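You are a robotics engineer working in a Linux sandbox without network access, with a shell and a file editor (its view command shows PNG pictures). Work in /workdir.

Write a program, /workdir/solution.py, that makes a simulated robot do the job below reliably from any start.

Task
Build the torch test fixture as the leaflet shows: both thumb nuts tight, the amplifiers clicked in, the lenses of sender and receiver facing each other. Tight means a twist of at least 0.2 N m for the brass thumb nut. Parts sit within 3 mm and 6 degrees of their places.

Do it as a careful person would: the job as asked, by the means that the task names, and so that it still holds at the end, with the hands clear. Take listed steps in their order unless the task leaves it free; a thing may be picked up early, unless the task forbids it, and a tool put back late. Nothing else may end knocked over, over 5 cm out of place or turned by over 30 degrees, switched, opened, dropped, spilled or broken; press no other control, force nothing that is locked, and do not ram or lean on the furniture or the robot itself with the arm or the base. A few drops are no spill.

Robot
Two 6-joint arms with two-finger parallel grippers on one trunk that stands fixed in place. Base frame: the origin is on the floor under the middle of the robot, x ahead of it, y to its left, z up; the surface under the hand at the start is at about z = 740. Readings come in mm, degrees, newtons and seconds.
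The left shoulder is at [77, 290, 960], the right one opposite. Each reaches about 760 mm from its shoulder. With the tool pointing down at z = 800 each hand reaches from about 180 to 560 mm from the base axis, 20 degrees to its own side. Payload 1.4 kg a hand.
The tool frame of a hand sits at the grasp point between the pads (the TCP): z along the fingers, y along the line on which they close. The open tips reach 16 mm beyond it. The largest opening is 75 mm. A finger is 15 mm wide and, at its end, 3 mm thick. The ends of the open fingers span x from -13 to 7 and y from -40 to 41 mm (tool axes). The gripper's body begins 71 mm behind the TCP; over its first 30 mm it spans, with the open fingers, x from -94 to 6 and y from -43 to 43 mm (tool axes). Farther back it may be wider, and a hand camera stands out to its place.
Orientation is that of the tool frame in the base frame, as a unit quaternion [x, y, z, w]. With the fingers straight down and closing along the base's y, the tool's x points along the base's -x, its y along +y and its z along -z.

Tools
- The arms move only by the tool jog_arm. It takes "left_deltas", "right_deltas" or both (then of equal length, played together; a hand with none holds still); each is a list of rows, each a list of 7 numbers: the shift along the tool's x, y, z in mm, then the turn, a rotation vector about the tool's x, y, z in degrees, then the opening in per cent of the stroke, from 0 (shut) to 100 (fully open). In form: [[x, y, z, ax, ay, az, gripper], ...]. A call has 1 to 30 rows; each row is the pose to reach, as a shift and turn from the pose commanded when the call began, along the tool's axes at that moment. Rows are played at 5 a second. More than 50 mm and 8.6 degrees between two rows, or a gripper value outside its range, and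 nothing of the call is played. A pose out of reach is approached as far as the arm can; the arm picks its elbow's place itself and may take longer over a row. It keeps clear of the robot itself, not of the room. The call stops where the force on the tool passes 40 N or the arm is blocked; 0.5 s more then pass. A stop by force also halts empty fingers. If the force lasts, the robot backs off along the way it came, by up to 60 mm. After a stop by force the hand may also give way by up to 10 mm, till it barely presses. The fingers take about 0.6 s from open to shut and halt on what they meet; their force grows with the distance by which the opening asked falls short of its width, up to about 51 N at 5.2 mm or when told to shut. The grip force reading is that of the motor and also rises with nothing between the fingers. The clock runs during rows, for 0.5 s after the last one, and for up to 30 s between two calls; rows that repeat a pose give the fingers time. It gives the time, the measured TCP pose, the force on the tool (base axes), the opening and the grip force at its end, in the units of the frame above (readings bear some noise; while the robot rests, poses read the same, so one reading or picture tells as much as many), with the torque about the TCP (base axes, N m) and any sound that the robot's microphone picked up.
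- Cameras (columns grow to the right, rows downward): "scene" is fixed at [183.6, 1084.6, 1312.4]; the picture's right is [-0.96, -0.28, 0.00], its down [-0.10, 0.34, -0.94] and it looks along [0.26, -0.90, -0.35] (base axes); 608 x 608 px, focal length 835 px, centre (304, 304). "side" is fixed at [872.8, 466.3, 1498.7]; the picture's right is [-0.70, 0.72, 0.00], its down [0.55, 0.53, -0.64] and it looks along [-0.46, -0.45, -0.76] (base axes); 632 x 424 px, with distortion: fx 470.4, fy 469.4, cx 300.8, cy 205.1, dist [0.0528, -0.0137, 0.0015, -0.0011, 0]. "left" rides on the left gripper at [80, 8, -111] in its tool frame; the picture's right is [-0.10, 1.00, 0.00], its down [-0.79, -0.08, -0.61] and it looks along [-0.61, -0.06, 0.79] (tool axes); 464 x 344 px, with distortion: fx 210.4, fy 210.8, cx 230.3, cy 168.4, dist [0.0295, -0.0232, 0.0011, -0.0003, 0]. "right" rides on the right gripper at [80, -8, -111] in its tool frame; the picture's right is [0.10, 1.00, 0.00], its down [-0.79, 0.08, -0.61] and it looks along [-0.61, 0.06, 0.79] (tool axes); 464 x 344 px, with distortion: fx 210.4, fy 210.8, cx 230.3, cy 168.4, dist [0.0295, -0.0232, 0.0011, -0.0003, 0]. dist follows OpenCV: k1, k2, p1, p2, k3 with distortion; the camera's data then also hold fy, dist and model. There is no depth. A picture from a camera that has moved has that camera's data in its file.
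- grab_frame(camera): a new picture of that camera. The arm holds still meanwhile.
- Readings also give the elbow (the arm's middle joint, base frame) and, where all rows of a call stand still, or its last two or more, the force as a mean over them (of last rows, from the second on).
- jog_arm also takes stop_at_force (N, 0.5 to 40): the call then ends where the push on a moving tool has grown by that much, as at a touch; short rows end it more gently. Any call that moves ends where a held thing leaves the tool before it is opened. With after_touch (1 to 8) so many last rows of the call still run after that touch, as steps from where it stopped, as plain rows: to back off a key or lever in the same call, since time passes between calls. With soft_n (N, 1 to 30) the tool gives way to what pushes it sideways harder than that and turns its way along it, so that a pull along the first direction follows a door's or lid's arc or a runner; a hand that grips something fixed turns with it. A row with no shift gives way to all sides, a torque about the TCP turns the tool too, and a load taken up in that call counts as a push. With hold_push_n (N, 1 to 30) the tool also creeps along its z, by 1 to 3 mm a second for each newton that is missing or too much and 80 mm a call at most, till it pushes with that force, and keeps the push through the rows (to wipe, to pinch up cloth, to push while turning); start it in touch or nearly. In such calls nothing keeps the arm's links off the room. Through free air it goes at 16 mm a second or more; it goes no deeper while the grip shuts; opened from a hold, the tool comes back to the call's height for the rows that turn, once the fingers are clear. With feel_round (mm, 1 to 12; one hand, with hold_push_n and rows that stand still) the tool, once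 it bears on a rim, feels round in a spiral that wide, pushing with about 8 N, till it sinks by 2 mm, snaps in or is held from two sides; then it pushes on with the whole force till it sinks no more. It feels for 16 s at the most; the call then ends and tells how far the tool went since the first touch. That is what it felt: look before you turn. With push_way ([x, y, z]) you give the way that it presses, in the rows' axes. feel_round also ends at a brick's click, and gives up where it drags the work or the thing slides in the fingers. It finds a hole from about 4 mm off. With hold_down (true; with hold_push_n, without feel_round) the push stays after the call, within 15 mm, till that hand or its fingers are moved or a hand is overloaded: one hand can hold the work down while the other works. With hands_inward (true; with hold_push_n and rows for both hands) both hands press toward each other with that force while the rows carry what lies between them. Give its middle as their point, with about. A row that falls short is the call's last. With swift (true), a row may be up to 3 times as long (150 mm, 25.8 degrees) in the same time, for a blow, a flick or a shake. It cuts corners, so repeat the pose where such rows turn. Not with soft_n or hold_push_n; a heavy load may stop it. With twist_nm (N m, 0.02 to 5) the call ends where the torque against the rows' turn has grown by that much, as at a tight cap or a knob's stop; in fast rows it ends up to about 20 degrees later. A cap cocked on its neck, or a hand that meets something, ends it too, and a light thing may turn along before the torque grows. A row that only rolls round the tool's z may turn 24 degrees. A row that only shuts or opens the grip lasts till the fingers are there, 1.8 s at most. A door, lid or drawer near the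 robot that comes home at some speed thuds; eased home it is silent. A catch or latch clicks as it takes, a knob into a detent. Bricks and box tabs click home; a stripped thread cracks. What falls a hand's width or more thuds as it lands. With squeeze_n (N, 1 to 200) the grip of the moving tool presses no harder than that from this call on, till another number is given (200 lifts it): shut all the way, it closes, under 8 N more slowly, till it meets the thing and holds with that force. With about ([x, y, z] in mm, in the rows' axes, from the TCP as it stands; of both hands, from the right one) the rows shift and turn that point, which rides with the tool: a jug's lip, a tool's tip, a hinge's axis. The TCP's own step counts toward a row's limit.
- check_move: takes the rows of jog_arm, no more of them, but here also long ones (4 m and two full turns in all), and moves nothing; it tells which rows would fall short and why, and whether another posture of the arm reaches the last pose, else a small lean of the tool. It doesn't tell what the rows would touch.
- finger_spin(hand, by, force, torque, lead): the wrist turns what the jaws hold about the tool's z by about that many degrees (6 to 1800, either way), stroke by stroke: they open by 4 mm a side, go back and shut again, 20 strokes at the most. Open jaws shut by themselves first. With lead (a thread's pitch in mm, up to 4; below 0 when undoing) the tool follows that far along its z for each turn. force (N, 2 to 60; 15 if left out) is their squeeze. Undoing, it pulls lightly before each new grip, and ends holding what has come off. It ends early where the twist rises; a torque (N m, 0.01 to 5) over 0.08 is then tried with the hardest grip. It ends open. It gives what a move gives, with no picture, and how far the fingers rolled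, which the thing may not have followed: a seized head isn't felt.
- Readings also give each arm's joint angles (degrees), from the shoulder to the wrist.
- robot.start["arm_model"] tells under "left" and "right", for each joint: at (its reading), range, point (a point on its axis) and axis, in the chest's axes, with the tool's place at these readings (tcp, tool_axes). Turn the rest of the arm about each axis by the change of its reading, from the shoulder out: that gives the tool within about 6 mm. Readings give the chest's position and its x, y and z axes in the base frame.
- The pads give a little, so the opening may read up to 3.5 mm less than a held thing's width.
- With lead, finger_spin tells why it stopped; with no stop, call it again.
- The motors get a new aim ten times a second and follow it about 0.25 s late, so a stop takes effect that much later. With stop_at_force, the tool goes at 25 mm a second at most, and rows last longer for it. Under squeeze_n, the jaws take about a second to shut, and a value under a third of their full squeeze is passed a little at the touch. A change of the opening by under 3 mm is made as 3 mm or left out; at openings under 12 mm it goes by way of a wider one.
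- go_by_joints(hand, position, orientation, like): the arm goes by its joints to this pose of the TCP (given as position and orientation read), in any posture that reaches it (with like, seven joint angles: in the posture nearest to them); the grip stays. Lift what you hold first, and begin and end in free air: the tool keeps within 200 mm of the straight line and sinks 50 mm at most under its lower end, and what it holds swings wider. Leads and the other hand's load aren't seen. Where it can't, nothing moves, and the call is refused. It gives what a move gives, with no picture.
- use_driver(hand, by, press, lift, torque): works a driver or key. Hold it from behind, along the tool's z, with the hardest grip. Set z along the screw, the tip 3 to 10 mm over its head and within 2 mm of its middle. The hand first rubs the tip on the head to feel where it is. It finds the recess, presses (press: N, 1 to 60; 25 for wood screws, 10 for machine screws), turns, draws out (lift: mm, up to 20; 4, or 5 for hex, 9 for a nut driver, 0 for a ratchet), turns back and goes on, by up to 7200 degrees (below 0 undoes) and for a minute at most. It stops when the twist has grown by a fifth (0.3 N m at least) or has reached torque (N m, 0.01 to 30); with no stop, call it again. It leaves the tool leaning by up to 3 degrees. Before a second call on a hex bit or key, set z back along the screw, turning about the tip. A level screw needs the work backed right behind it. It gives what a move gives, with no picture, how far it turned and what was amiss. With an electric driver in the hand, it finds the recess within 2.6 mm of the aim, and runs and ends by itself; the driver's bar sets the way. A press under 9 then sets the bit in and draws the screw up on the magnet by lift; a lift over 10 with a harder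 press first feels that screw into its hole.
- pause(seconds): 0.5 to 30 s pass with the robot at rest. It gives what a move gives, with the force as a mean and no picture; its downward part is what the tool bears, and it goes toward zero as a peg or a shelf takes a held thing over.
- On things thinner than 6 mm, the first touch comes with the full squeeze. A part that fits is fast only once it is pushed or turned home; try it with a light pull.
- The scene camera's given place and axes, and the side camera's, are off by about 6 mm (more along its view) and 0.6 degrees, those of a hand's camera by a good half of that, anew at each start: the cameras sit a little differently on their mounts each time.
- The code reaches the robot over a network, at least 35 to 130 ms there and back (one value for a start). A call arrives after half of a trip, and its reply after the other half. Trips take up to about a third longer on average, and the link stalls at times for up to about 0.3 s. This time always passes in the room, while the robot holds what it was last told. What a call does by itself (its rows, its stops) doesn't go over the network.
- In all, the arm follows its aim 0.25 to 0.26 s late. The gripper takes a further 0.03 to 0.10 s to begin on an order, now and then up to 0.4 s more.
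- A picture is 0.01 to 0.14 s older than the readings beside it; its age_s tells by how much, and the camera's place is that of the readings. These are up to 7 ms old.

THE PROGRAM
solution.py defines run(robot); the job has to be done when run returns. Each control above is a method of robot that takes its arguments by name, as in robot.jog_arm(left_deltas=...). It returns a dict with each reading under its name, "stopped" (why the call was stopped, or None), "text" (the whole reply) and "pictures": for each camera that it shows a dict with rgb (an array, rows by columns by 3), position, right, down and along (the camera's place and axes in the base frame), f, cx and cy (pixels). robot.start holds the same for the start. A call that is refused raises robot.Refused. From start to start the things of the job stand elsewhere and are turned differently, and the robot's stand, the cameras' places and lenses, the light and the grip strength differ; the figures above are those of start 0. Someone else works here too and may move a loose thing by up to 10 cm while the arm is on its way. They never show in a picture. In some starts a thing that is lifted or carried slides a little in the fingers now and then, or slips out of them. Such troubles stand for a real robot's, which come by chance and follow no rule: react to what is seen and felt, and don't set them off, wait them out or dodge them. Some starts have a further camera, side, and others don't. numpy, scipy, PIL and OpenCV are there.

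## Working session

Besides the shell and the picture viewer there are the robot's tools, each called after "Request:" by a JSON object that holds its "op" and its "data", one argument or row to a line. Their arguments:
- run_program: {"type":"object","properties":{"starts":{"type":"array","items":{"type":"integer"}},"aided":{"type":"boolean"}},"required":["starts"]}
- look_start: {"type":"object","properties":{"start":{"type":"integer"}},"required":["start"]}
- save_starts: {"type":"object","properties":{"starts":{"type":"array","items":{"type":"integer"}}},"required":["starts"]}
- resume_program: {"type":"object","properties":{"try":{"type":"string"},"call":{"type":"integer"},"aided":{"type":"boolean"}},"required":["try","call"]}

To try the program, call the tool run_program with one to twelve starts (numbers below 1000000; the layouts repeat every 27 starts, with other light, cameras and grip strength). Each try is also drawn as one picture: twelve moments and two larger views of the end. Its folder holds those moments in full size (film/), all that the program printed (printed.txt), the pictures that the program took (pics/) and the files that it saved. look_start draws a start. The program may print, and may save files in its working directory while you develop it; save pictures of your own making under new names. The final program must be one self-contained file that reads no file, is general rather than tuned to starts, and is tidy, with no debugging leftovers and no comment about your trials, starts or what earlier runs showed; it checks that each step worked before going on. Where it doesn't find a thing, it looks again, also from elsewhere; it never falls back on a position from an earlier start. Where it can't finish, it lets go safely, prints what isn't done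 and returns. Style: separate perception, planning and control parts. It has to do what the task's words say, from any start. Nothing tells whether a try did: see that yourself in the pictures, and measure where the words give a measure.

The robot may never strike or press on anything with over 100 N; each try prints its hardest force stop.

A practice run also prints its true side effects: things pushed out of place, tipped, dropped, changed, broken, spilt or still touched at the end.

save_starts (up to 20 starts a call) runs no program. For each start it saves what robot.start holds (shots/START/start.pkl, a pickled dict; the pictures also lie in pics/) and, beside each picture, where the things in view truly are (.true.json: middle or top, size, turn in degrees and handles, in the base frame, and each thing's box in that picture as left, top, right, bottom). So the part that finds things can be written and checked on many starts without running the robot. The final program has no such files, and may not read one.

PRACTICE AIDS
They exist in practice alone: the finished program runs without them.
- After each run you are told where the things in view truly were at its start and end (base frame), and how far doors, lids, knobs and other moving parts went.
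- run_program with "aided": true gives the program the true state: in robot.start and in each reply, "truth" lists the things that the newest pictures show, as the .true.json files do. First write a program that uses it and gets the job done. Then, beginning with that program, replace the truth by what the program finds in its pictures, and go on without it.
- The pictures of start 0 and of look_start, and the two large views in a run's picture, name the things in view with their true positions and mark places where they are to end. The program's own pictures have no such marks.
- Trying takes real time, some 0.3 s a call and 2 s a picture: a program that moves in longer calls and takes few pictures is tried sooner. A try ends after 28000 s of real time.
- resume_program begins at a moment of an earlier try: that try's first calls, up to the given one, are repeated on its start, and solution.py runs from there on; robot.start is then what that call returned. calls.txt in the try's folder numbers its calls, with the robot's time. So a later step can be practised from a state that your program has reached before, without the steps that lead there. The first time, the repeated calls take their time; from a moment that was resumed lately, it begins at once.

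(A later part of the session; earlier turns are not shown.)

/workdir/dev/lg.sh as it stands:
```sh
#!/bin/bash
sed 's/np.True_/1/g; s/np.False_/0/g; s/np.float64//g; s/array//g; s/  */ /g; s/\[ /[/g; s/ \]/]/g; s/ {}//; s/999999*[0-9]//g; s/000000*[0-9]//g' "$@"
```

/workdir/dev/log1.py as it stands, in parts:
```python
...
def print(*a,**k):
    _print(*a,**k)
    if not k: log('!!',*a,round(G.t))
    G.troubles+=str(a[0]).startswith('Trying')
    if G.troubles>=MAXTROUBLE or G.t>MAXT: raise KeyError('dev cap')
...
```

```bash
cd /workdir && sed -i "s/    if not k: log('!!',\*a,round(G.t))/    if k: return\n    log('!!',*a,round(G.t))/" dev/log1.py && dev/lg.sh runs/018_start0/log.txt | cut -c1-190
```

```text
calibrate left True 11111111 47
calibrate right True 11110111 88.9
leaflet [247 63.9 867] case 1
left mount [0.0 -0.4 1.1] off [0.1 -0.1 0.1 0.8 0.5 -2.7]
right mount [-4.7 -0.5 4.2] off [0.3 0.1 -0.0 -0.2 0.6 1.0]
 plat ([-150 0.1 764] 1.51 99 TRUE[0.1 -0.1 0.1] t0/0 y-90)
 nest ([-150 143 762] 1.33 99 TRUE[-0.2 -0.4 -0.1] t0/0 y-90)
 send ([100 -212 754] 1.11 7.9 TRUE[1.3 0.4 -2.3] t90/93 y175)
 ampl ([-190 -301 756] 1.14 61.27 TRUE[1.9 -4.3 -3.6] t94/93 y-71)
 ampl ([-146 -299 753] 1.41 80 TRUE[-0.2 0.6 -0.4] t80/78 y130)
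 nut ([-60.0 200 757] 1.46 38.09 TRUE[0.0 -0.2 -0.0] t0/0 y118)
 nut ([-224 217 753] 1.1 16.68 TRUE[1.0 -0.9 -0.0] t90/90 y-92)
 buff ([-96.8 -65.0 758] 1.51 99 TRUE[-0.2 -0.0 -0.0] t0/0 y111)
 buff ([-85.3 -132 758] 1.35 99 TRUE[0.3 0.4 -0.0] t0/0 y-26)
 buff ([23.3 270 758] 1.51 99 TRUE[-0.3 -0.3 0.0] t0/0 y-21)
 buff ([-156 237 758] 1.38 99 TRUE[0.6 -0.4 0.0] t0/0 y-108)
 gaug ([-18.0 -174 794] 1.16 99 TRUE[0.0 0.1 0.0] t0/0 y-109)
 rece ([63.1 -316 757] 1.3 3.01 TRUE[-0.6 -0.6 -1.1] t67/70 y152)
 hold ([39.5 199 784] 1.07 67.62 TRUE[-0.5 -0.3 -0.1] t0/0 y-32)
 post ([-145 -186 781] 1.7 99 TRUE[0.2 0.8 -0.0] t0/0 y-173)
 post ([-102 -337 749] 1.05 99 TRUE[-1.2 0.5 0.1] t90/90 y99)
SET UP 88.9 (scene side)
== buff [-1.0 -35.0] t 89 call 43
 sight#2 buff Rss b 1.46 sh 0.67 lead 99 moved [0.2 -0.0 -0.0] 0 TRUE[0.1 0.4 -0.0] t0/0 y-26
 pick right [-85.1 -132 758] cost 2.04 tilt 20 w 16
 at grasp [0.0 0.4 -1.3] [0.1 -0.3 0.1] n 3
 held#3 1 [0.8 0.0 -0.1 0.1 0.7 -0.0] TRUE[-0.6 0.6 -0.1] t0/0 y-25
 holding 14.9 None
 held#4 1 [0.1 0.0 0.3 0.0 1.2 -0.0] TRUE[0.2 -0.2 0.0] t1/0 y-11
 carried True to [-1.0 -35.0 772] tilt 21 over 11.96
 peck 1 trim [0.1 -0.0 0.2] 1 down 791.32 end [1.0 -0.4 11.0 0.9 -1.6 -0.4] sag [0.0 -0.0 -0.0]
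 sink 1 [1.6 0.3 31.7 1.1 -1.8 -0.4] of 31 n 1
 sight#5 buff Rss b 1.17 sh 0.45 lead 99 moved [-1.7 -1.1 2.1] 5 TRUE[1.7 1.1 -2.1] t0/5 y-11
 SEATED buff [-1.7 -1.1 2.1] 5.01 TRUE[0.0 0.0 0.0] t0/0 y-11
== buff [33.0 115] t 155 call 69
 sight#6 buff Lss b 1.37 sh 0.59 lead 99 moved [-0.2 0.0 0.0] 0 TRUE[0.9 -0.4 0.0] t0/0 y-108
 pick left [-156 237 758] cost 2.17 tilt 25 w 16
 at grasp [-0.6 0.7 0.9] [-0.1 -0.3 0.1] n 4
 held#7 1 [0.1 -0.2 -0.2 0.0 -0.5 0.0] TRUE[1.0 0.4 -0.1] t0/1 y-108
 holding 14.9 None
 held#8 1 [-0.5 0.4 1.3 -0.2 -1.3 0.1] TRUE[-1.2 -0.7 0.3] t0/2 y-111
 carried True to [33.0 115 772] tilt 25 over 4.66
 peck 1 trim [0.3 -0.6 0.1] 3 down 791.07 end [0.2 -1.2 12.6 0.5 0.7 -0.4] sag [0.5 0.0 0.0]
 sink 1 [0.1 -1.5 34.3 0.5 0.6 -0.3] of 31 n 1
 sight#9 buff Lss b 1.23 sh 0.49 lead 99 moved [-0.9 0.7 0.8] 4 TRUE[0.9 -0.7 -0.8] t0/4 y-111
 SEATED buff [-0.9 0.7 0.8] 3.55 TRUE[0.0 0.0 0.0] t0/0 y-111
== buff [-1.0 115] t 204 call 98
 sight#10 buff Lss b 1.31 sh 0.59 lead 99 moved [-0.1 -0.4 0.0] 0 TRUE[-0.2 0.0 -0.0] t0/0 y-21
 pick left [23.2 270 758] cost 2.04 tilt 20 w 16
 at grasp [1.4 -1.7 1.6] [0.0 0.1 -0.2] n 4
 held#11 1 [0.4 -0.0 0.9 0.1 -1.4 -0.0] TRUE[-1.3 0.3 0.7] t0/1 y-23
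 holding 14.5 None
 held#12 1 [0.3 -0.5 -0.1 0.3 -0.6 -0.1] TRUE[-1.2 0.6 1.1] t1/1 y-28
 carried True to [-1.0 115 772] tilt 19 over 5.94
 peck 1 trim [-2.2 0.9 -0.0] 3 down 802.98 end [-0.1 0.7 13.4 -0.3 0.4 -0.5] sag [-0.3 0.0 0.0]
 sink 1 [0.6 1.8 46.2 -0.2 0.2 -0.6] of 43 n 1
 sight#13 buff Lss b 1.26 sh 0.51 lead 99 moved [0.0 -0.3 -0.3] 7 TRUE[-0.0 0.3 0.3] t0/7 y-28
 sight#14 buff L b 1.05 sh 0.49 lead 99 moved [-0.1 1.3 1.7] 7 TRUE[0.1 -1.3 -1.7] t0/7 y-28
!! Trying again: the buffer does not sit in its place 255
 recover 255.4
== buff [-1.0 115] t 259 call 131
 sight#15 buff Lss b 1.23 sh 0.48 lead 99 moved [-0.1 -0.4 -0.3] 2 TRUE[0.1 -0.9 -1.4] t0/8 y-28
 pick left [-1.1 116 773] cost 2.1 tilt 14 w 16
 at grasp [-1.9 1.1 -3.5] [-0.3 -0.6 0.1] n 7
 held#16 1 [-0.1 -0.1 0.0 0.1 -0.7 -0.0] TRUE[-0.5 -0.0 -0.5] t7/6 y-24
 holding 13.9 None
 held#17 1 [-0.3 0.1 1.2 0.0 -1.0 -0.0] TRUE[-0.9 0.2 0.2] t7/2 y7
 carried True to [-1.0 115 772] tilt 20 over 8.81
 peck 1 trim [1.1 0.6 0.1] 3 down 805.12 end [1.7 -0.5 10.1 -0.4 0.4 -0.4] sag [0.2 -0.0 0.0]
 sink 1 [2.5 1.1 38.3 -0.4 -0.3 -0.1] of 43 n 4
 sight#18 buff Lss b 1.3 sh 0.6 lead 99 moved [-2.1 0.5 2.7] 5 TRUE[1.1 -0.5 -2.7] t0/5 y8
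 SEATED buff [-2.1 0.5 2.7] 5.22 TRUE[-1.0 0.0 0.0] t0/0 y8
== buff [33.0 -35.0] t 318 call 166
 sight#19 buff Rss b 1.45 sh 0.64 lead 99 moved [0.2 0.2 0.0] 0 TRUE[-0.4 -0.2 -0.0] t0/0 y111
 pick right [-96.6 -64.8 758] cost 2.21 tilt 25 w 16
 at grasp [0.8 0.1 -0.6] [-0.1 0.0 0.1] n 3
 held#20 1 [1.4 0.1 -0.4 -0.0 1.9 0.0] TRUE[-0.8 0.0 0.3] t2/2 y99
 holding 13.9 None
 BASE [-0.6 0.3 0.0 -0.0 -0.0 0.3]
 held#21 1 [-0.0 0.0 1.2 -0.1 -0.4 0.0] TRUE[-0.8 -0.5 0.5] t3/2 y130
 carried True to [33.0 -35.0 772] tilt 28 over 13.47
 peck 1 trim [-0.0 0.0 -0.0] 3 down 806.16 end [2.2 -0.6 8.9 0.2 -0.5 -0.6] sag [-0.1 0.0 0.0]
 sink 1 [2.0 -0.4 46.1 0.4 -0.7 -0.5] of 43 n 1
 sight#22 buff Rss b 1.18 sh 0.42 lead 99 moved [-1.3 -0.3 1.6] 2 TRUE[0.7 -0.2 -1.6] t0/2 y129
 SEATED buff [-1.3 -0.3 1.6] 1.75 TRUE[-1.0 0.0 0.0] t0/0 y129
== plat [16.0 40.0] t 371 call 196
 sight#23 plat Rss b 1.31 sh 0.74 lead 99 moved [0.0 -0.0 0.1] 0 TRUE[0.1 -0.1 -0.0] t0/0 y-90
 pick right [-150 0.1 764] cost 3.27 tilt 30 w 56
 at grasp [-1.6 -2.4 0.1] [-0.4 1.6 0.1] n 2
 held#24 1 [0.2 -0.1 0.5 0.0 -0.1 -0.2] TRUE[-0.2 -0.6 -0.2] t1/1 y-90
 holding 55.8 None
 held#25 1 [-0.0 0.0 -0.2 0.8 0.2 0.5] TRUE[-0.3 -1.1 -0.4] t1/0 y-90
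 carried True to [15.2 40.4 786] tilt 30 over 10.41
 peck 1 trim [3.8 1.9 0.1] 3 down 805.33 end [1.2 0.8 11.3 0.1 -1.9 -0.0] sag [0.1 -0.4 0.0]
 sink 1 [0.8 -0.7 23.5 -0.1 -2.0 -0.3] of 23 n 1
 sight#26 plat Rss b 1.32 sh 0.66 lead 38 moved [0.6 0.4 0.6] 1 TRUE[-0.8 -0.8 -0.6] t0/1 y-90
 SEATED plat [0.6 0.4 0.6] 0.59 TRUE[-1.0 0.0 0.0] t0/0 y-90
== nut [-1.0 115] t 412 call 223
 sight#27 nut Lss b 1.4 sh 0.67 lead 73 moved [0.3 0.0 0.0] 0 TRUE[-0.3 -0.2 -0.0] t0/0 y118
 pick left [-59.7 200 757] cost 2.1 tilt 20 w 26
 at grasp [0.8 2.7 0.7] [0.2 0.5 -0.0] n 4
 held#28 1 [1.5 0.0 -0.7 -0.0 -1.7 0.0] TRUE[0.3 -0.4 -0.9] t1/2 y119
 holding 24.4 None
 held#29 1 [-0.3 -0.1 -0.6 0.0 -1.7 -0.0] TRUE[0.9 -0.2 -1.4] t1/2 y98
 carried True to [-2.3 115 799] tilt 20 over 7.45
 peck 1 trim [0.9 0.2 0.0] 3 down 814.93 end [1.0 0.5 8.3 -0.8 -1.0 0.0] sag [0.4 -0.0 0.0]
 sink 1 [1.5 0.5 9.5 -0.7 -1.2 -0.0] of 15 n 1
 sight#30 nut Lss b 1.26 sh 0.66 lead 23 moved [0.3 -0.1 6.3] 1 TRUE[-0.0 -0.2 -0.3] t0/1 y101
 SEATED nut [0.3 -0.1 6.3] 1.05 TRUE[-1.0 0.0 6.0] t0/0 y101
== nut [-1.0 115] t 460 call 252
 strokes (left 135 tilt 30)
 at grasp [-3.0 -3.3 -2.9] [-0.2 -0.7 -0.2] n 5
 stroke 136 e0 [3.2 -1.5 3.9] mom 0.07 0.01 -0.12 op 24.8 dz -2.06 lead [-0.1 -0.4 0.2 -0.0 -0.9 -1.3] False 494
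 stroke 137 e0 [-1.5 3.5 -0.4] mom -0.13 -0.18 -0.09 op 24.8 dz -6.06 lead [-0.1 0.0 -0.2 -0.2 -0.7 -1.8] False 513
 stroke 136 e0 [-1.7 2.2 0.4] mom -0.04 -0.17 -0.09 op 24.8 dz -1.39 lead [-0.2 -0.1 -0.0 -0.1 -1.0 -1.6] False 531
 stroke 136 e0 [0.1 2.1 -0.3] mom -0.06 0 -0.12 op 25.1 dz -0.27 lead [-0.2 -0.0 0.0 -0.4 -0.6 -1.4] False 549
 stroke 137 e0 [1.2 1.4 0.4] mom -0.04 -0.32 -0.09 op 24.4 dz -0.97 lead [0.0 -0.4 0.9 -1.1 0.0 -1.9] False 566
 stroke 136 e0 [-1.5 2.3 2.0] mom -0.04 -0.16 -0.12 op 25.1 dz -2.7 lead [-0.1 -0.6 1.0 -1.0 -0.6 -1.4] False 583
 stroke 136 e0 [2.4 0.5 -0.5] mom -0.07 -0.19 -0.11 op 24.4 dz 0.56 lead [-0.1 -0.5 1.1 -1.2 -0.3 -1.4] False 598
 sight#31 nut Lss b 1.35 sh 0.59 lead 59 moved [0.7 -0.4 2.1] 3 TRUE[-0.4 0.1 -2.4] t0/3 y-102
 SEATED nut [0.7 -0.4 5.4] 2.58 TRUE[-1.0 0.0 3.0] t0/0 y-102
 strokes (left 135 tilt 30)
 at grasp [-3.1 -2.1 1.1] [-0.3 -0.8 0.1] n 5
 stroke 136 e0 [3.8 0.8 0.6] mom -0.05 -0.17 -0.13 op 24.8 dz -1.22 lead [-0.1 -0.6 0.9 -0.5 -1.2 -1.5] False 630
 stroke 136 e0 [0.3 2.0 2.2] mom -0.07 0.06 -0.08 op 24.8 dz -1.67 lead [-0.0 -0.5 0.8 -0.5 -0.6 -1.2] False 649
 stroke 137 e0 [1.1 1.8 2.1] mom -0.09 -0.31 -0.12 op 24.8 dz -3.14 lead [-0.2 -0.8 1.3 -1.0 -1.1 -1.8] False 668
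 stroke 136 e0 [-0.8 2.9 -1.5] mom -0.12 -0.13 -0.1 op 24.8 dz 0.84 lead [-0.0 -0.6 0.9 -0.4 -1.0 -1.5] False 686
 stroke 137 e0 [-0.7 2.5 -2.6] mom -0.08 -0.09 -0.09 op 24.8 dz 3.45 lead [-0.0 -0.7 1.2 -0.8 -0.8 -1.6] False 704
 stroke 137 e0 [-1.7 3.8 -1.4] mom -0.09 -0.3 -0.14 op 24.4 dz -0.65 lead [-0.1 -0.4 0.5 -0.2 -1.1 -1.9] False 722
 stroke 136 e0 [0.0 3.1 -1.6] mom -0.04 -0.21 -0.1 op 24.4 dz 1.5 lead [-0.1 -0.1 0.0 -0.0 -0.9 -1.6] False 741
 sight#32 nut Lss b 1.34 sh 0.43 lead 52 moved [0.3 -0.1 0.1] 2 TRUE[-0.1 -0.2 -1.9] t0/2 y76
 SEATED nut [0.3 -0.1 2.9] 1.97 TRUE[-1.0 0.0 1.0] t0/0 y76
 strokes (left 135 tilt 30)
 at grasp [-2.1 1.6 -1.1] [0.5 0.3 0.1] n 4
 stroke 136 e0 [-0.2 2.0 1.9] mom 0.07 0.01 -0.09 op 24.8 dz -2.49 lead [-0.0 0.2 -0.5 0.6 -0.6 -1.2] False 766
 stroke 136 e0 [-0.9 2.2 -1.3] mom -0.09 -0.03 -0.09 op 24.8 dz 1.23 lead [-0.1 -0.5 0.8 -0.5 -0.8 -1.4] False 785
 STOP stopped in row 19 (left hand): the torque grew by the amount asked; the commanded pose is now the measured one 793.4 call 381
 stroke 119 e0 [-0.6 3.8 -2.1] mom 0 0.15 -0.32 op 24.4 dz 1.98 lead None True 795
 sight#33 nut Lss b 1.35 sh 0.47 lead 68 moved [0.4 0.2 -0.7] 1 TRUE[-0.1 -0.5 -1.2] t0/1 y61
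 SEATED nut [0.4 0.2 1.2] 1.36 TRUE[-1.0 0.0 0.0] t0/0 y61
== nut [33.0 -35.0] t 798 call 387
 sight#34 nut Rss b 1.13 sh 0.3 lead 23 moved [-0.6 0.4 -0.1] 0 TRUE[1.6 -1.3 0.1] t90/90 y-92
 pick right [-225 217 753] cost 3.42 tilt 40 w 26
 at grasp [-2.5 -1.5 0.0] [-0.4 -0.0 -0.4] n 3
 held#35 1 [1.4 0.1 -0.2 -0.0 -1.2 -0.0] TRUE[0.8 -0.9 -0.3] t90/91 y-93
 holding 24.4 None
 held#36 1 [0.7 0.3 1.6 -0.1 12.2 -0.1] TRUE[-1.8 1.1 0.8] t2/12 y63
 carried False to [32.6 -34.5 799] tilt 51 over 1.15
 held#37 1 [-0.7 -0.0 1.0 0.0 0.1 0.0] TRUE[-0.6 1.9 1.9] t12/2 y30
 carried True to [-170 -120 757] tilt 38 over 5.12
 sight#38 nut Rss b 1.3 sh 0.8 lead 18 moved [-0.6 3.6 0.0] 0 TRUE[0.3 0.3 -0.0] t0/0 y31
== nut [33.0 -35.0] t 842 call 416
 sight#39 nut Rss b 1.47 sh 0.73 lead 62 moved [-0.2 0.2 -0.0] 0 TRUE[0.5 0.1 -0.0] t0/0 y31
 pick right [-174 -119 757] cost 2.35 tilt 25 w 26
 at grasp [-1.9 -1.1 0.6] [0.3 -0.6 -0.1] n 4
 held#40 1 [1.5 -0.1 -0.9 0.1 -1.3 -0.0] TRUE[1.3 -0.0 -0.6] t0/2 y31
 holding 24.8 None
 held#41 1 [-0.7 0.1 1.1 0.0 -2.0 -0.0] TRUE[0.2 -0.7 -0.2] t1/3 y31
 carried True to [-150 0.0 757] tilt 24 over 9.14
 sight#42 nut Rss b 1.43 sh 0.68 lead 51 moved [-0.0 -0.0 0.0] 0 TRUE[0.2 -1.0 -0.0] t0/0 y30
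== nut [33.0 -35.0] t 871 call 439
 sight#43 nut Rss b 1.43 sh 0.67 lead 96 moved [0.1 0.1 0.0] 0 TRUE[0.1 -1.0 -0.1] t0/0 y30
 pick right [-156 -1.0 757] cost 2.35 tilt 25 w 26
 at grasp [1.4 1.2 0.9] [-0.3 0.2 0.2] n 4
 held#44 1 [0.9 -0.1 -1.3 0.0 -1.3 -0.0] TRUE[1.3 0.2 -1.3] t0/2 y31
 holding 24.8 None
 held#45 1 [-0.8 0.1 0.5 -0.0 -1.2 0.0] TRUE[-0.6 -0.5 -0.9] t2/0 y31
 carried True to [32.6 -34.5 799] tilt 23 over 0.91
 peck 1 trim [-1.8 -0.8 -0.2] 3 down 804.47 end [0.1 0.7 10.1 -0.4 0.8 -0.2] sag [0.1 0.0 0.0]
 sink 1 [0.1 0.7 10.8 -0.3 0.8 -0.3] of 15 n 1
 sight#46 nut Rss b 1.02 sh 0.31 lead 22 moved [0.9 -1.6 5.7] 4 TRUE[-1.6 1.1 0.3] t0/4 y31
 SEATED nut [0.9 -1.6 5.7] 3.72 TRUE[-1.0 0.0 6.0] t0/0 y31
== nut [33.0 -35.0] t 913 call 468
 strokes (right 105 tilt 35)
 at grasp [0.2 -1.0 -1.6] [0.0 -0.0 -0.2] n 4
 stroke 107 e0 [0.7 -1.3 1.2] mom 0.15 -0.3 -0.12 op 24.4 dz -2.34 lead [-0.2 -0.3 0.6 -0.5 -1.1 -2.2] False 941
 stroke 106 e0 [-3.7 0.9 -1.0] mom -0.02 -0.09 -0.14 op 24.8 dz 0.19 lead [-0.2 0.0 0.0 -0.3 -0.9 -1.6] False 958
 stroke 107 e0 [-3.2 1.0 -2.4] mom 0.06 -0.08 -0.12 op 24.8 dz 0.97 lead [-0.3 0.0 -0.1 -0.3 -1.0 -1.9] False 975
 stroke 107 e0 [-1.8 1.0 0.8] mom 0.14 -0.35 -0.16 op 24.4 dz -1.77 lead [-0.3 -0.5 0.9 -1.0 -1.0 -2.0] False 991
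 stroke 107 e0 [-1.7 0.9 -0.1] mom 0.1 -0.14 -0.18 op 24.8 dz -0.45 lead [-0.2 -0.1 0.3 -0.7 -0.9 -1.9] False 1008
 stroke 107 e0 [-3.5 0.6 -3.8] mom 0.15 -0.07 -0.12 op 24.8 dz 2.89 lead [-0.3 -0.0 0.1 -0.6 -0.7 -1.8] False 1024
 stroke 107 e0 [-2.6 1.0 0.3] mom 0.11 -0.18 -0.1 op 24.4 dz -1.48 lead [-0.3 -0.1 0.1 -0.4 -1.2 -2.3] False 1042
 stroke 107 e0 [-4.2 -0.3 -8.6] mom 0.19 -0.11 -0.13 op 24.8 dz 6.72 lead [-0.1 -0.2 0.4 -0.7 -0.1 -2.2] False 1057
 stroke 106 e0 [-0.5 0.4 -1.0] mom -0.08 -0.03 -0.13 op 24.4 dz 0.46 lead [-0.3 0.0 -0.1 -0.1 -0.9 -1.4] False 1074
 sight#47 nut Rss b 1.27 sh 0.39 lead 52 moved [0.3 -1.0 1.5] 2 TRUE[-0.9 0.5 -1.5] t0/2 y-150
 SEATED nut [0.3 -1.0 4.5] 1.97 TRUE[-1.0 0.0 3.0] t0/0 y-150
 strokes (right 105 tilt 35)
 at grasp [0.5 1.8 1.6] [-0.0 0.1 0.1] n 3
 stroke 107 e0 [-1.6 0.9 -1.6] mom 0.13 -0.14 -0.13 op 24.4 dz 0.69 lead [-0.2 -0.1 -0.1 0.3 -1.1 -2.1] False 1100
 stroke 107 e0 [-3.7 0.5 -2.5] mom 0.08 -0.07 -0.15 op 24.8 dz 1.42 lead [-0.2 -0.4 0.7 -0.5 -1.0 -1.8] False 1116
 stroke 107 e0 [-3.3 0.6 -1.1] mom -0.01 -0.07 -0.13 op 24.8 dz -0.16 lead [-0.2 -0.2 0.2 -0.2 -0.9 -1.7] False 1132
 stroke 107 e0 [-4.6 0.6 -3.7] mom 0.12 -0.12 -0.15 op 24.4 dz 2.59 lead [-0.2 -0.2 0.4 -0.4 -1.0 -1.8] False 1148
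 stroke 107 e0 [-4.1 0.6 -6.1] mom 0.23 -0.11 -0.1 op 24.8 dz 4.87 lead [-0.1 0.1 -0.2 0.2 -0.7 -2.0] False 1165
 stroke 107 e0 [-4.3 0.3 -3.6] mom 0.08 -0.14 -0.16 op 24.8 dz 1.87 lead [-0.2 0.1 -0.4 0.4 -1.1 -1.7] False 1181
 stroke 107 e0 [-2.9 0.7 -4.6] mom 0.08 -0.09 -0.1 op 24.4 dz 4.04 lead [-0.1 0.3 -0.6 0.3 -0.6 -2.3] False 1197
 stroke 107 e0 [1.6 1.4 -1.3] mom 0.2 -0.12 -0.15 op 24.8 dz -1.51 lead [-0.2 0.1 -0.2 -0.0 -0.9 -2.0] False 1214
 stroke 107 e0 [-1.1 1.1 -0.9] mom 0.06 -0.12 -0.16 op 25.1 dz -3.91 lead [-0.2 -0.9 1.6 -1.0 -1.2 -1.7] False 1231
 sight#48 nut Rss b 1.27 sh 0.32 lead 46 moved [-0.2 -1.4 0.4] 1 TRUE[-0.5 0.9 -1.2] t0/1 y43
 SEATED nut [-0.2 -1.4 2.2] 1.28 TRUE[-1.0 0.0 1.0] t0/0 y43
 strokes (right 75 tilt 30)
 at grasp [1.1 -0.5 1.6] [0.0 0.0 -0.0] n 4
 stroke 77 e0 [0.3 -0.4 -1.9] mom 0.19 -0.08 -0.11 op 24.4 dz 0.94 lead [-0.1 -0.4 0.9 -1.0 -0.9 -2.0] False 1257
 stroke 77 e0 [0.2 -0.8 1.4] mom 0.1 -0.14 -0.14 op 24.8 dz -2.08 lead [-0.1 0.2 -0.4 0.4 -0.9 -1.4] False 1271
 stroke 77 e0 [-3.2 0.4 -3.0] mom 0.22 -0.08 -0.13 op 24.1 dz 1.75 lead [-0.2 -0.4 0.8 -0.4 -0.9 -2.0] False 1285
 stroke 77 e0 [-3.5 -1.4 -3.5] mom 0.09 -0.11 -0.14 op 24.8 dz 2.82 lead [-0.1 0.6 -1.2 1.0 -1.0 -1.9] False 1300
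 stroke 77 e0 [-1.3 -0.6 -2.7] mom 0.05 -0.06 -0.18 op 24.8 dz 1.91 lead [-0.2 -0.0 0.1 0.1 -1.2 -1.8] False 1314
 STOP stopped in row 7 (right hand): the torque grew by the amount asked; the commanded pose is now the measured one 1318.7 call 637
 stroke 37 e0 [-2.3 0.2 -2.5] mom -0.02 -0.04 -0.27 op 24.4 dz 2.09 lead None True 1320
 sight#49 nut Rss b 1.12 sh 0.32 lead 58 moved [-0.1 -0.3 0.3] 2 TRUE[-0.5 -0.2 -1.3] t0/2 y10
 SEATED nut [-0.1 -0.3 1.3] 1.79 TRUE[-1.0 0.0 0.0] t0/0 y10
== ampl [-41.8 15.0] t 1322 call 643
 sight#50 ampl Rss b 1.35 sh 0.62 lead 36 moved [2.3 -7.7 -3.7] 7 TRUE[-0.4 0.4 -0.9] t93/93 y-74
 sight#51 ampl Rss b 1.33 sh 0.6 lead 81 moved [-0.1 0.2 -0.1] 1 TRUE[-0.3 0.2 -0.8] t93/92 y-74
 pick right [-188 -308 752] cost 5.35 tilt 48 w 40
 at grasp [0.6 1.4 0.0] [0.5 0.9 0.2] n 3
 held#52 1 [0.5 0.0 0.3 -0.1 3.2 0.2] TRUE[-1.2 0.3 -0.6] t91/89 y-75
 holding 39.3 None
!! Trying again: the arm did not arrive 1350
 recover 1350.4
== ampl [-41.8 15.0] t 1353 call 661
 held#53 1 [0.8 0.2 -0.1 -0.4 -0.4 0.8] TRUE[-0.6 0.0 0.6] t2/1 y7
 carried True to [-170 -120 762] tilt 41 over 9.94
 sight#54 ampl Rss b 1.2 sh 0.63 lead 5 moved [0.9 -1.5 -0.0] 0 TRUE[-0.1 0.3 -0.5] t0/0 y9
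== ampl [-41.8 15.0] t 1366 call 673
 sight#55 ampl R b 1.24 sh 0.57 lead 1 moved [0.3 0.2 -0.0] 0 TRUE[-0.3 0.1 -0.5] t0/0 y9
 sight#56 ampl RR b 1.42 sh 0.63 lead 11 moved [0.4 0.4 -1.1] 179 TRUE[-0.5 -0.1 0.6] t0/179 y9
 sight#57 ampl Lss b 1.31 sh 0.46 lead 7 moved [-0.2 -0.9 1.1] 179 TRUE[-0.2 0.8 -0.5] t0/0 y9
 sight#58 ampl L b 1.12 sh 0.54 lead 42 moved [-0.0 0.6 -0.1] 2 TRUE[-0.2 0.1 -0.5] t0/0 y9
 sight#59 ampl Rss b 1.44 sh 0.56 lead 72 moved [-0.1 0.3 0.0] 1 TRUE[-0.1 -0.2 -0.5] t0/0 y9
 pick right [-173 -123 761] cost 2.07 tilt 15 w 40
 at grasp [1.0 1.8 0.5] [-0.3 0.5 -0.0] n 3
 held#60 1 [0.3 -0.0 0.3 -0.1 -3.4 0.0] TRUE[0.2 -0.7 0.7] t2/4 y8
 holding 38.9 None
 held#61 1 [1.1 0.3 -2.0 -0.0 -2.7 -0.2] TRUE[0.9 -0.7 -1.2] t2/4 y-51
 carried True to [-150 0.0 762] tilt 13 over 11.67
 sight#62 ampl Rss b 1.41 sh 0.64 lead 37 moved [-0.1 0.4 0.0] 2 TRUE[0.4 -1.1 -0.5] t0/0 y-50
== ampl [-41.8 15.0] t 1434 call 710
 sight#63 ampl Rss b 1.42 sh 0.66 lead 70 moved [-0.0 0.1 0.0] 0 TRUE[0.4 -1.2 -0.5] t0/0 y-50
 pick right [-153 -1.8 762] cost 2.01 tilt 15 w 40
 at grasp [0.5 -0.2 0.0] [0.1 0.1 -0.1] n 4
 held#64 1 [-0.1 0.3 0.6 0.2 -3.7 -0.6] TRUE[0.2 -1.3 -0.4] t1/4 y-50
 holding 39.3 None
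 held#65 1 [1.2 0.1 -1.8 0.2 -2.9 -0.4] TRUE[0.8 -0.8 -1.5] t4/3 y-49
 carried True to [-150 0.0 762] tilt 11 over 14.03
 sight#66 ampl Rss b 1.41 sh 0.64 lead 25 moved [-0.6 -1.5 0.0] 1 TRUE[-0.4 -1.3 -0.5] t0/0 y-49
== ampl [-41.8 15.0] t 1462 call 735
 sight#67 ampl Rss b 1.43 sh 0.65 lead 80 moved [-0.2 -0.1 0.4] 4 TRUE[-0.2 -1.2 -0.9] t0/4 y-49
 pick right [-155 -2.8 762] cost 2.01 tilt 19 w 40
 at grasp [0.3 -0.9 1.7] [0.0 -0.1 -0.1] n 4
 held#68 1 [-0.1 0.4 0.4 -0.1 -0.2 -0.0] TRUE[-0.2 -0.9 -0.2] t1/5 y-50
 holding 38.9 None
 held#69 1 [0.7 -0.2 -0.5 0.1 -2.7 -0.0] TRUE[-0.2 -1.2 -0.7] t3/4 y-90
 carried True to [-42.5 15.1 775] tilt 16 over 18.18
 peck 0 trim [-5.0 -1.8 0.1] 3 down 768.94 end [2.0 2.4 0.1 0.9 -0.5 -0.2] sag [-0.5 0.1 -0.0]
 peck 1 trim [1.4 0.3 -0.1] 3 down 766.36 end [0.2 -1.0 4.8 0.3 0.0 0.0] sag [0.4 0.1 -0.0]
 STOP stopped in row 6 (right hand): the arm was blocked; the commanded pose is now the measured one 1536 call 773
!! Trying again: stopped in row 6 (right hand): the arm was blocked; the commanded pose is now the measured one 1536
 recover 1536
== ampl [-41.8 15.0] t 1539 call 775
 held#70 1 [0.3 0.1 -0.9 0.0 -0.3 -0.1] TRUE[0.2 -0.3 -1.6] t7/0 y-49
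 carried True to [-150 0.0 762] tilt 12 over 9.05
 sight#71 ampl Rss b 1.41 sh 0.64 lead 21 moved [-0.2 0.5 0.0] 1 TRUE[0.2 -0.5 -0.5] t0/0 y-50
== ampl [-41.8 15.0] t 1555 call 789
 sight#72 ampl Rss b 1.41 sh 0.65 lead 53 moved [-0.0 0.1 0.0] 0 TRUE[0.2 -0.6 -0.5] t0/0 y-50
 pick right [-150 -1.4 762] cost 2.01 tilt 15 w 40
 at grasp [2.1 -0.3 1.1] [0.0 0.4 -0.1] n 4
 held#73 1 [-1.0 0.4 0.3 0.1 -3.0 -0.4] TRUE[-0.1 -1.5 -0.1] t1/4 y-50
 holding 38.9 None
 held#74 1 [1.0 -0.0 -1.6 0.1 -2.5 -0.3] TRUE[1.0 -0.3 -1.4] t4/2 y-48
 carried True to [-150 -0.0 762] tilt 12 over 11.92
 sight#75 ampl Rss b 1.44 sh 0.67 lead 42 moved [0.2 -1.0 0.0] 0 TRUE[0.2 -0.9 -0.5] t0/0 y-49
== ampl [-41.8 15.0] t 1582 call 814
 sight#76 ampl Rss b 1.42 sh 0.66 lead 85 moved [-0.1 -0.0 0.0] 0 TRUE[0.3 -0.8 -0.5] t0/0 y-49
 pick right [-153 -2.2 762] cost 2.01 tilt 15 w 40
 at grasp [1.9 0.8 -1.1] [-0.0 0.2 0.2] n 3
 held#77 1 [-0.1 0.3 0.4 0.2 -3.1 -0.5] TRUE[0.2 -1.5 -0.3] t0/3 y-49
 holding 38.9 None
 held#78 1 [1.0 0.0 -1.6 0.1 -2.3 -0.2] TRUE[0.2 -0.2 -0.8] t4/2 y-49
 carried True to [-150 -0.0 762] tilt 11 over 12.32
 sight#79 ampl Rss b 1.4 sh 0.64 lead 31 moved [-0.2 -0.9 0.0] 1 TRUE[0.5 -0.3 -0.5] t0/0 y-50
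== ampl [-41.8 15.0] t 1609 call 838
 sight#80 ampl Rss b 1.42 sh 0.65 lead 80 moved [-0.2 0.1 0.5] 4 TRUE[0.7 -0.4 -1.0] t0/4 y-50
 pick right [-153 -1.6 762] cost 2.01 tilt 19 w 40
 at grasp [-1.0 -1.5 -0.6] [0.0 -0.4 -0.1] n 5
 held#81 1 [0.2 0.2 0.7 -0.0 -0.0 -0.2] TRUE[0.2 -0.8 -0.9] t0/5 y-49
 holding 38.9 None
 held#82 1 [0.6 -0.0 -0.5 0.0 -3.5 -0.1] TRUE[0.2 -1.1 -0.7] t3/5 y-90
 carried True to [-42.5 15.1 775] tilt 17 over 16.19
!! Trying again: the arm did not arrive 1637
CAP
```

View /workdir/runs/018_start0/film.png

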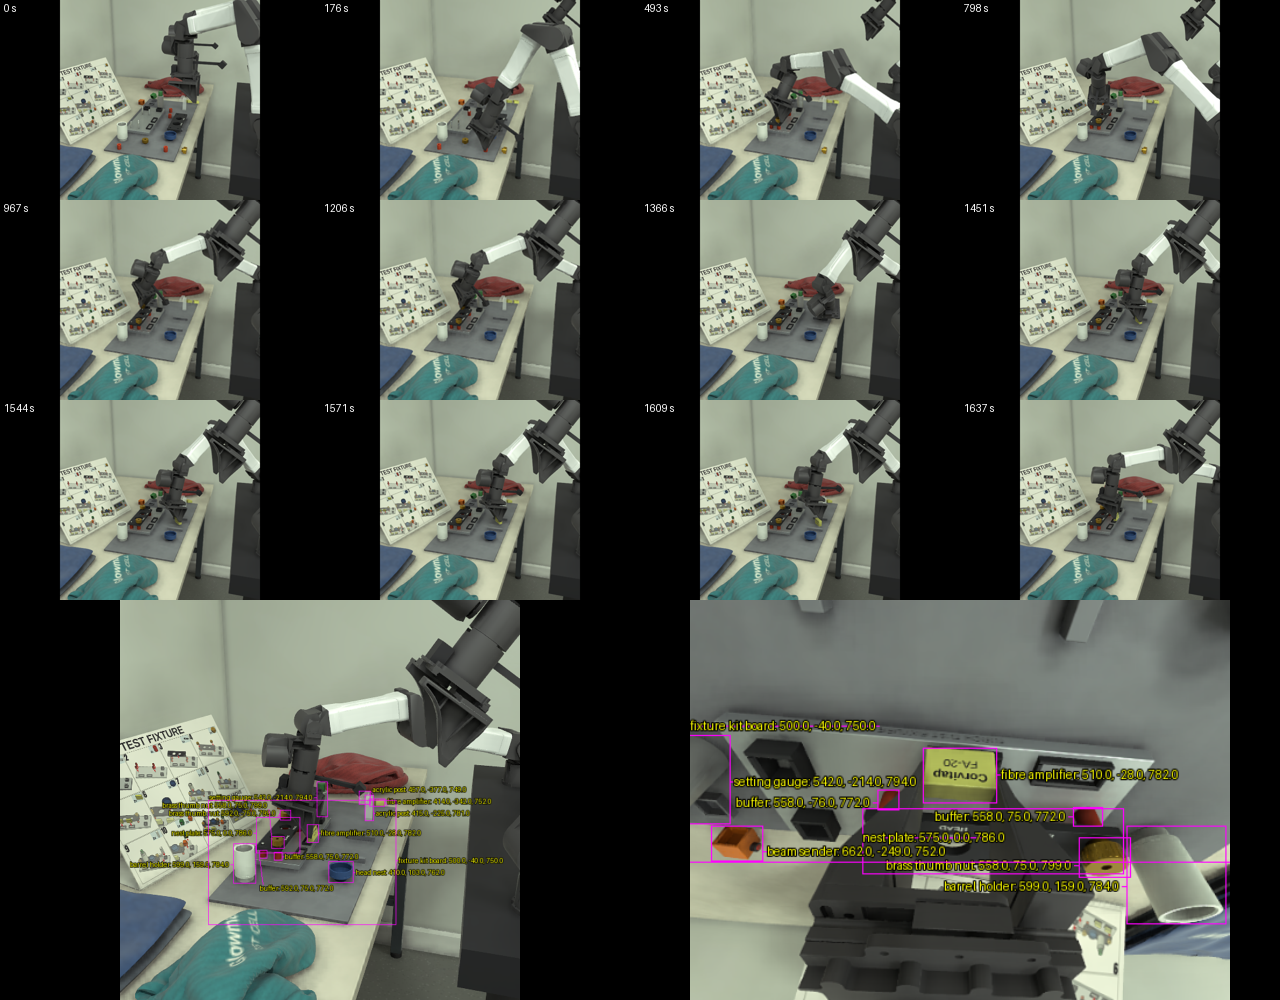

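```bash
cd /workdir && dev/lg.sh runs/018_start3/log.txt | cut -c1-190; tail -5 runs/018_start0/calls.txt; ls runs/018_start0 | head -5; du -sh runs/018_start0; df -h . | tail -1
```

```text
calibrate left True 11111111 48.9
calibrate right True 11111111 88.2
leaflet [237 81.1 867] case 1
left mount [-1.2 -1.4 4.4] off [-0.2 0.3 -0.3 1.7 -0.5 3.7]
right mount [-2.4 -4.0 0.2] off [0.6 0.4 -0.1 1.6 2.1 0.4]
 plat ([-150 0.1 764] 1.34 99 TRUE[0.0 -0.1 0.0] t0/0 y-90)
 nest ([-198 142 762] 1.44 99 TRUE[0.2 0.1 -0.1] t0/0 y28)
 send ([-123 -289 761] 1.57 25.59 TRUE[0.1 0.2 -0.0] t0/0 y-3)
 ampl ([-22.9 -266 755] 1.4 99 TRUE[-0.1 0.1 0.0] t90/90 y156)
 ampl ([-206 -232 754] 1.39 99 TRUE[0.4 0.4 0.0] t95/93 y-163)
 nut ([-106 138 757] 1.5 42.43 TRUE[0.2 -0.2 -0.1] t0/0 y-169)
 nut ([-7.5 282 757] 1.53 43.31 TRUE[-0.5 -0.1 -0.1] t0/0 y-121)
 buff ([-77.0 183 758] 1.47 99 TRUE[-0.0 -0.4 -0.0] t0/0 y-59)
 buff ([-116 255 758] 1.47 99 TRUE[0.4 -0.2 -0.0] t0/0 y89)
 buff ([94.8 14.4 750] 1.2 99 TRUE[-1.8 -1.4 -0.0] t0/0 y107)
 buff ([-213 207 750] 1.09 99 TRUE[1.4 -0.2 -0.0] t0/0 y-47)
 gaug ([-185 -140 794] 1.28 99 TRUE[-0.0 0.7 -0.0] t0/0 y-21)
 rece ([22.7 -226 761] 1.42 18.1 TRUE[0.3 1.1 0.1] t0/1 y0)
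 hold ([65.7 264 784] 1.11 99 TRUE[-0.7 -0.4 -0.1] t0/0 y92)
 post ([66.2 -289 781] 1.34 99 TRUE[-0.2 0.7 -0.0] t0/0 y140)
 post ([-82.8 -242 781] 1.69 99 TRUE[-0.2 0.2 -0.0] t0/0 y28)
SET UP 88.2 (scene side)
== buff [-1.0 -35.0] t 88 call 43
 sight#2 buff Rss b 1.15 sh 0.44 lead 99 moved [0.0 0.3 -0.0] 0 TRUE[1.4 -0.5 -0.0] t0/0 y-47
 pick right [-213 208 750] cost 1.96 tilt 10 w 16
 at grasp [0.3 -2.4 -0.0] [-0.8 0.2 -0.0] n 3
 held#3 1 [1.0 0.2 0.1 -0.1 1.6 0.0] TRUE[1.4 0.0 0.8] t0/2 y-44
 holding 13.8 None
 held#4 1 [-0.2 -0.0 -0.5 0.0 0.9 -0.0] TRUE[0.2 -0.5 0.5] t3/1 y-38
 carried True to [-1.0 -35.0 772] tilt 14 over 14.48
 peck 1 trim [0.3 -0.3 0.3] 0 down 795.41 end [0.3 0.0 7.9 0.4 -1.2 -0.2] sag [0.0 0.0 0.0]
 sink 1 [0.9 0.3 33.2 0.5 -1.5 -0.2] of 31 n 1
 sight#5 buff Rss b 1.09 sh 0.43 lead 99 moved [-1.0 0.3 1.0] 6 TRUE[1.0 -0.3 -1.0] t0/6 y-38
 sight#6 buff R b 0.7 sh 0.32 lead 99 moved [0.9 0.2 1.0] 5 TRUE[-0.9 -0.2 -1.0] t0/5 y-38
 sight#7 buff RR b 1.12 sh 0.41 lead 99 moved [-0.9 0.7 1.3] 6 TRUE[0.9 -0.7 -1.3] t0/6 y-38
!! Trying again: the buffer does not sit in its place 172
 recover 172
== buff [-1.0 -35.0] t 176 call 75
 sight#8 buff Rss b 1.19 sh 0.44 lead 99 moved [-0.4 -0.4 0.8] 4 TRUE[1.3 -0.3 -2.1] t0/7 y-38
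 pick right [-2.3 -34.7 774] cost 1.91 tilt 4 w 16
 at grasp [4.5 -2.5 6.0] [-0.4 1.0 0.1] n 4
 held#9 1 [-5.0 0.2 -1.2 -0.4 -6.9 0.0] TRUE[-0.1 -0.0 1.3] t2/1 y-37
 holding 13.8 None
 held#10 1 [0.7 0.0 -1.3 -0.1 2.2 0.0] TRUE[-0.4 0.0 0.5] t1/2 y53
 carried True to [-1.0 -35.0 772] tilt 5 over 6.46
 peck 1 trim [-0.8 0.1 -0.0] 3 down 793.64 end [0.5 0.5 10.8 1.4 -1.8 -0.6] sag [-0.0 0.0 0.0]
 sink 1 [0.9 0.9 33.7 1.7 -2.0 -0.7] of 31 n 1
 sight#11 buff Rss b 0.92 sh 0.38 lead 99 moved [-0.9 -0.0 0.6] 2 TRUE[0.9 0.0 -0.6] t0/2 y53
 SEATED buff [-0.9 -0.0 0.6] 2.03 TRUE[0.0 0.0 0.0] t0/0 y53
== buff [33.0 115] t 227 call 105
 sight#12 buff Lss b 1.22 sh 0.65 lead 99 moved [0.0 -0.2 -0.0] 0 TRUE[0.4 0.0 -0.0] t0/0 y89
 pick left [-116 255 758] cost 1.94 tilt 15 w 16
 at grasp [0.3 -0.0 0.4] [-0.2 0.0 0.0] n 4
 held#13 1 [-0.2 -0.2 0.1 0.1 -1.4 -0.0] TRUE[0.1 0.7 0.4] t1/2 y91
 holding 14.1 None
 held#14 1 [-0.4 0.1 0.4 -0.1 -2.8 0.0] TRUE[-0.9 -0.1 0.1] t1/4 y75
 carried True to [33.0 115 772] tilt 15 over 6.95
 STOP stopped in row 25 (left hand): the arm was blocked (hand on something outside); the commanded pose is now the measured one 264.9 call 123
!! Trying again: stopped in row 25 (left hand): the arm was blocked (hand on something outside); the commanded pose is now the measured one 265
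 recover 264.9
== buff [33.0 115] t 268 call 125
 held#15 1 [0.3 -0.0 -0.4 -0.0 -0.9 0.0] TRUE[-2.8 3.0 2.3] t3/2 y77
 carried True to [33.0 115 772] tilt 12 over 20.72
 STOP stopped in row 10 (left hand): the arm was blocked (forearm on something outside); the commanded pose is now the measured one 424.5 call 155
!! Trying again: stopped in row 10 (left hand): the arm was blocked (forearm on something outside); the commanded pose is now the measured one 424
 recover 424.5
== buff [33.0 115] t 427 call 157
 held#16 1 [0.0 -0.1 0.2 0.0 -1.2 -0.0] TRUE[-0.1 0.4 0.9] t4/1 y65
 carried True to [-90.0 20.0 758] tilt 10 over 13.09
 sight#17 buff Lss b 1.35 sh 0.64 lead 99 moved [0.2 0.8 -0.0] 0 TRUE[-0.5 -0.4 -0.0] t0/0 y63
== buff [33.0 115] t 443 call 169
 sight#18 buff Lss b 1.3 sh 0.58 lead 99 moved [5.4 -2.4 -0.0] 0 TRUE[-0.4 0.1 -0.0] t0/0 y-58
 sight#19 buff Lss b 1.34 sh 0.61 lead 99 moved [0.1 0.1 -0.0] 0 TRUE[-0.5 -0.0 0.0] t0/0 y-58
 pick left [-71.5 181 758] cost 1.94 tilt 5 w 16
 at grasp [0.4 0.5 1.4] [-0.1 0.1 -0.2] n 4
 held#20 1 [-0.5 -0.1 0.0 0.0 -2.0 -0.0] TRUE[-0.1 0.1 0.9] t0/2 y-56
 holding 14.3 None
 held#21 1 [0.8 -0.0 -0.8 -0.0 2.4 -0.0] TRUE[-0.0 -0.1 0.3] t2/2 y46
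 carried True to [33.0 115 772] tilt 7 over 6.7
 peck 1 trim [-3.7 0.4 0.1] 3 down 781.59 end [0.2 -1.1 30.0 -1.1 -1.9 -0.4] sag [0.0 0.0 -0.0]
 sink 1 [-0.5 -0.4 33.2 -0.8 -2.0 -0.4] of 31 n 1
 sight#22 buff Lss b 1 sh 0.4 lead 99 moved [2.1 0.0 1.2] 7 TRUE[-2.1 -0.0 -1.2] t0/7 y47
 sight#23 buff L b 1.16 sh 0.42 lead 99 moved [-0.2 0.3 1.5] 6 TRUE[0.2 -0.3 -1.5] t0/6 y47
!! Trying again: the buffer does not sit in its place 508
CAP
852 1629.1 s grab_frame
853 1629.2 s grab_frame
854 1629.3 s grab_frame
855 1633.5 s jog_arm
856 1637.2 s jog_arm
calls.txt
case_001_survey.pkl
case_002_sight_buff.pkl
case_003_held_buff.pkl
case_004_held_buff.pkl
173M	runs/018_start0
/dev/vda        252G  3.3G   78G   4% /
```

```bash
cd /workdir && sed -n '105,158p' runs/018_start3/calls.txt | tr '\n' ';' ; ls runs/018_start3/film runs/018_start3/pics | head -30
```

```text
105 227.7 s grab_frame;106 234.8 s jog_arm;107 239.0 s jog_arm;108 239.1 s grab_frame;109 239.3 s grab_frame;110 239.5 s grab_frame;111 243.1 s jog_arm;112 245.1 s jog_arm;113 246.5 s jog_arm;114 247.4 s jog_arm;115 249.0 s jog_arm;116 250.8 s jog_arm;117 251.0 s grab_frame;118 255.7 s jog_arm;119 255.9 s grab_frame;120 256.0 s grab_frame;121 256.2 s grab_frame;122 259.4 s jog_arm;123 264.9 s jog_arm;124 265.8 s go_by_joints;125 268.2 s jog_arm;126 272.8 s jog_arm;127 272.9 s grab_frame;128 273.1 s grab_frame;129 273.3 s grab_frame;130 278.9 s jog_arm;131 285.6 s jog_arm;132 292.3 s jog_arm;133 299.1 s jog_arm;134 305.5 s jog_arm;135 311.9 s jog_arm;136 317.2 s jog_arm;137 322.5 s jog_arm;138 327.7 s jog_arm;139 332.8 s jog_arm;140 336.0 s jog_arm;141 339.2 s jog_arm;142 342.1 s jog_arm;143 348.9 s jog_arm;144 355.5 s jog_arm;145 362.2 s jog_arm;146 368.8 s jog_arm;147 375.4 s jog_arm;148 382.1 s jog_arm;149 388.7 s jog_arm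;150 395.3 s jog_arm;151 401.9 s jog_arm;152 408.6 s jog_arm;153 415.2 s jog_arm;154 421.9 s jog_arm;155 424.5 s jog_arm;156 425.4 s go_by_joints;157 427.2 s jog_arm;158 434.5 s jog_arm;runs/018_start3/film:
00_0s.png
01_21s.png
02_49s.png
03_124s.png
04_140s.png
05_176s.png
06_211s.png
07_256s.png
08_292s.png
09_422s.png
10_452s.png
11_508s.png

runs/018_start3/pics:
000_left.json
000_left.png
000_right.json
000_right.png
000_scene.json
000_scene.png
000_side.json
000_side.png
006_scene.json
006_scene.png
007_side.json
007_side.png
008_scene.json
008_scene.png
009_side.json
```

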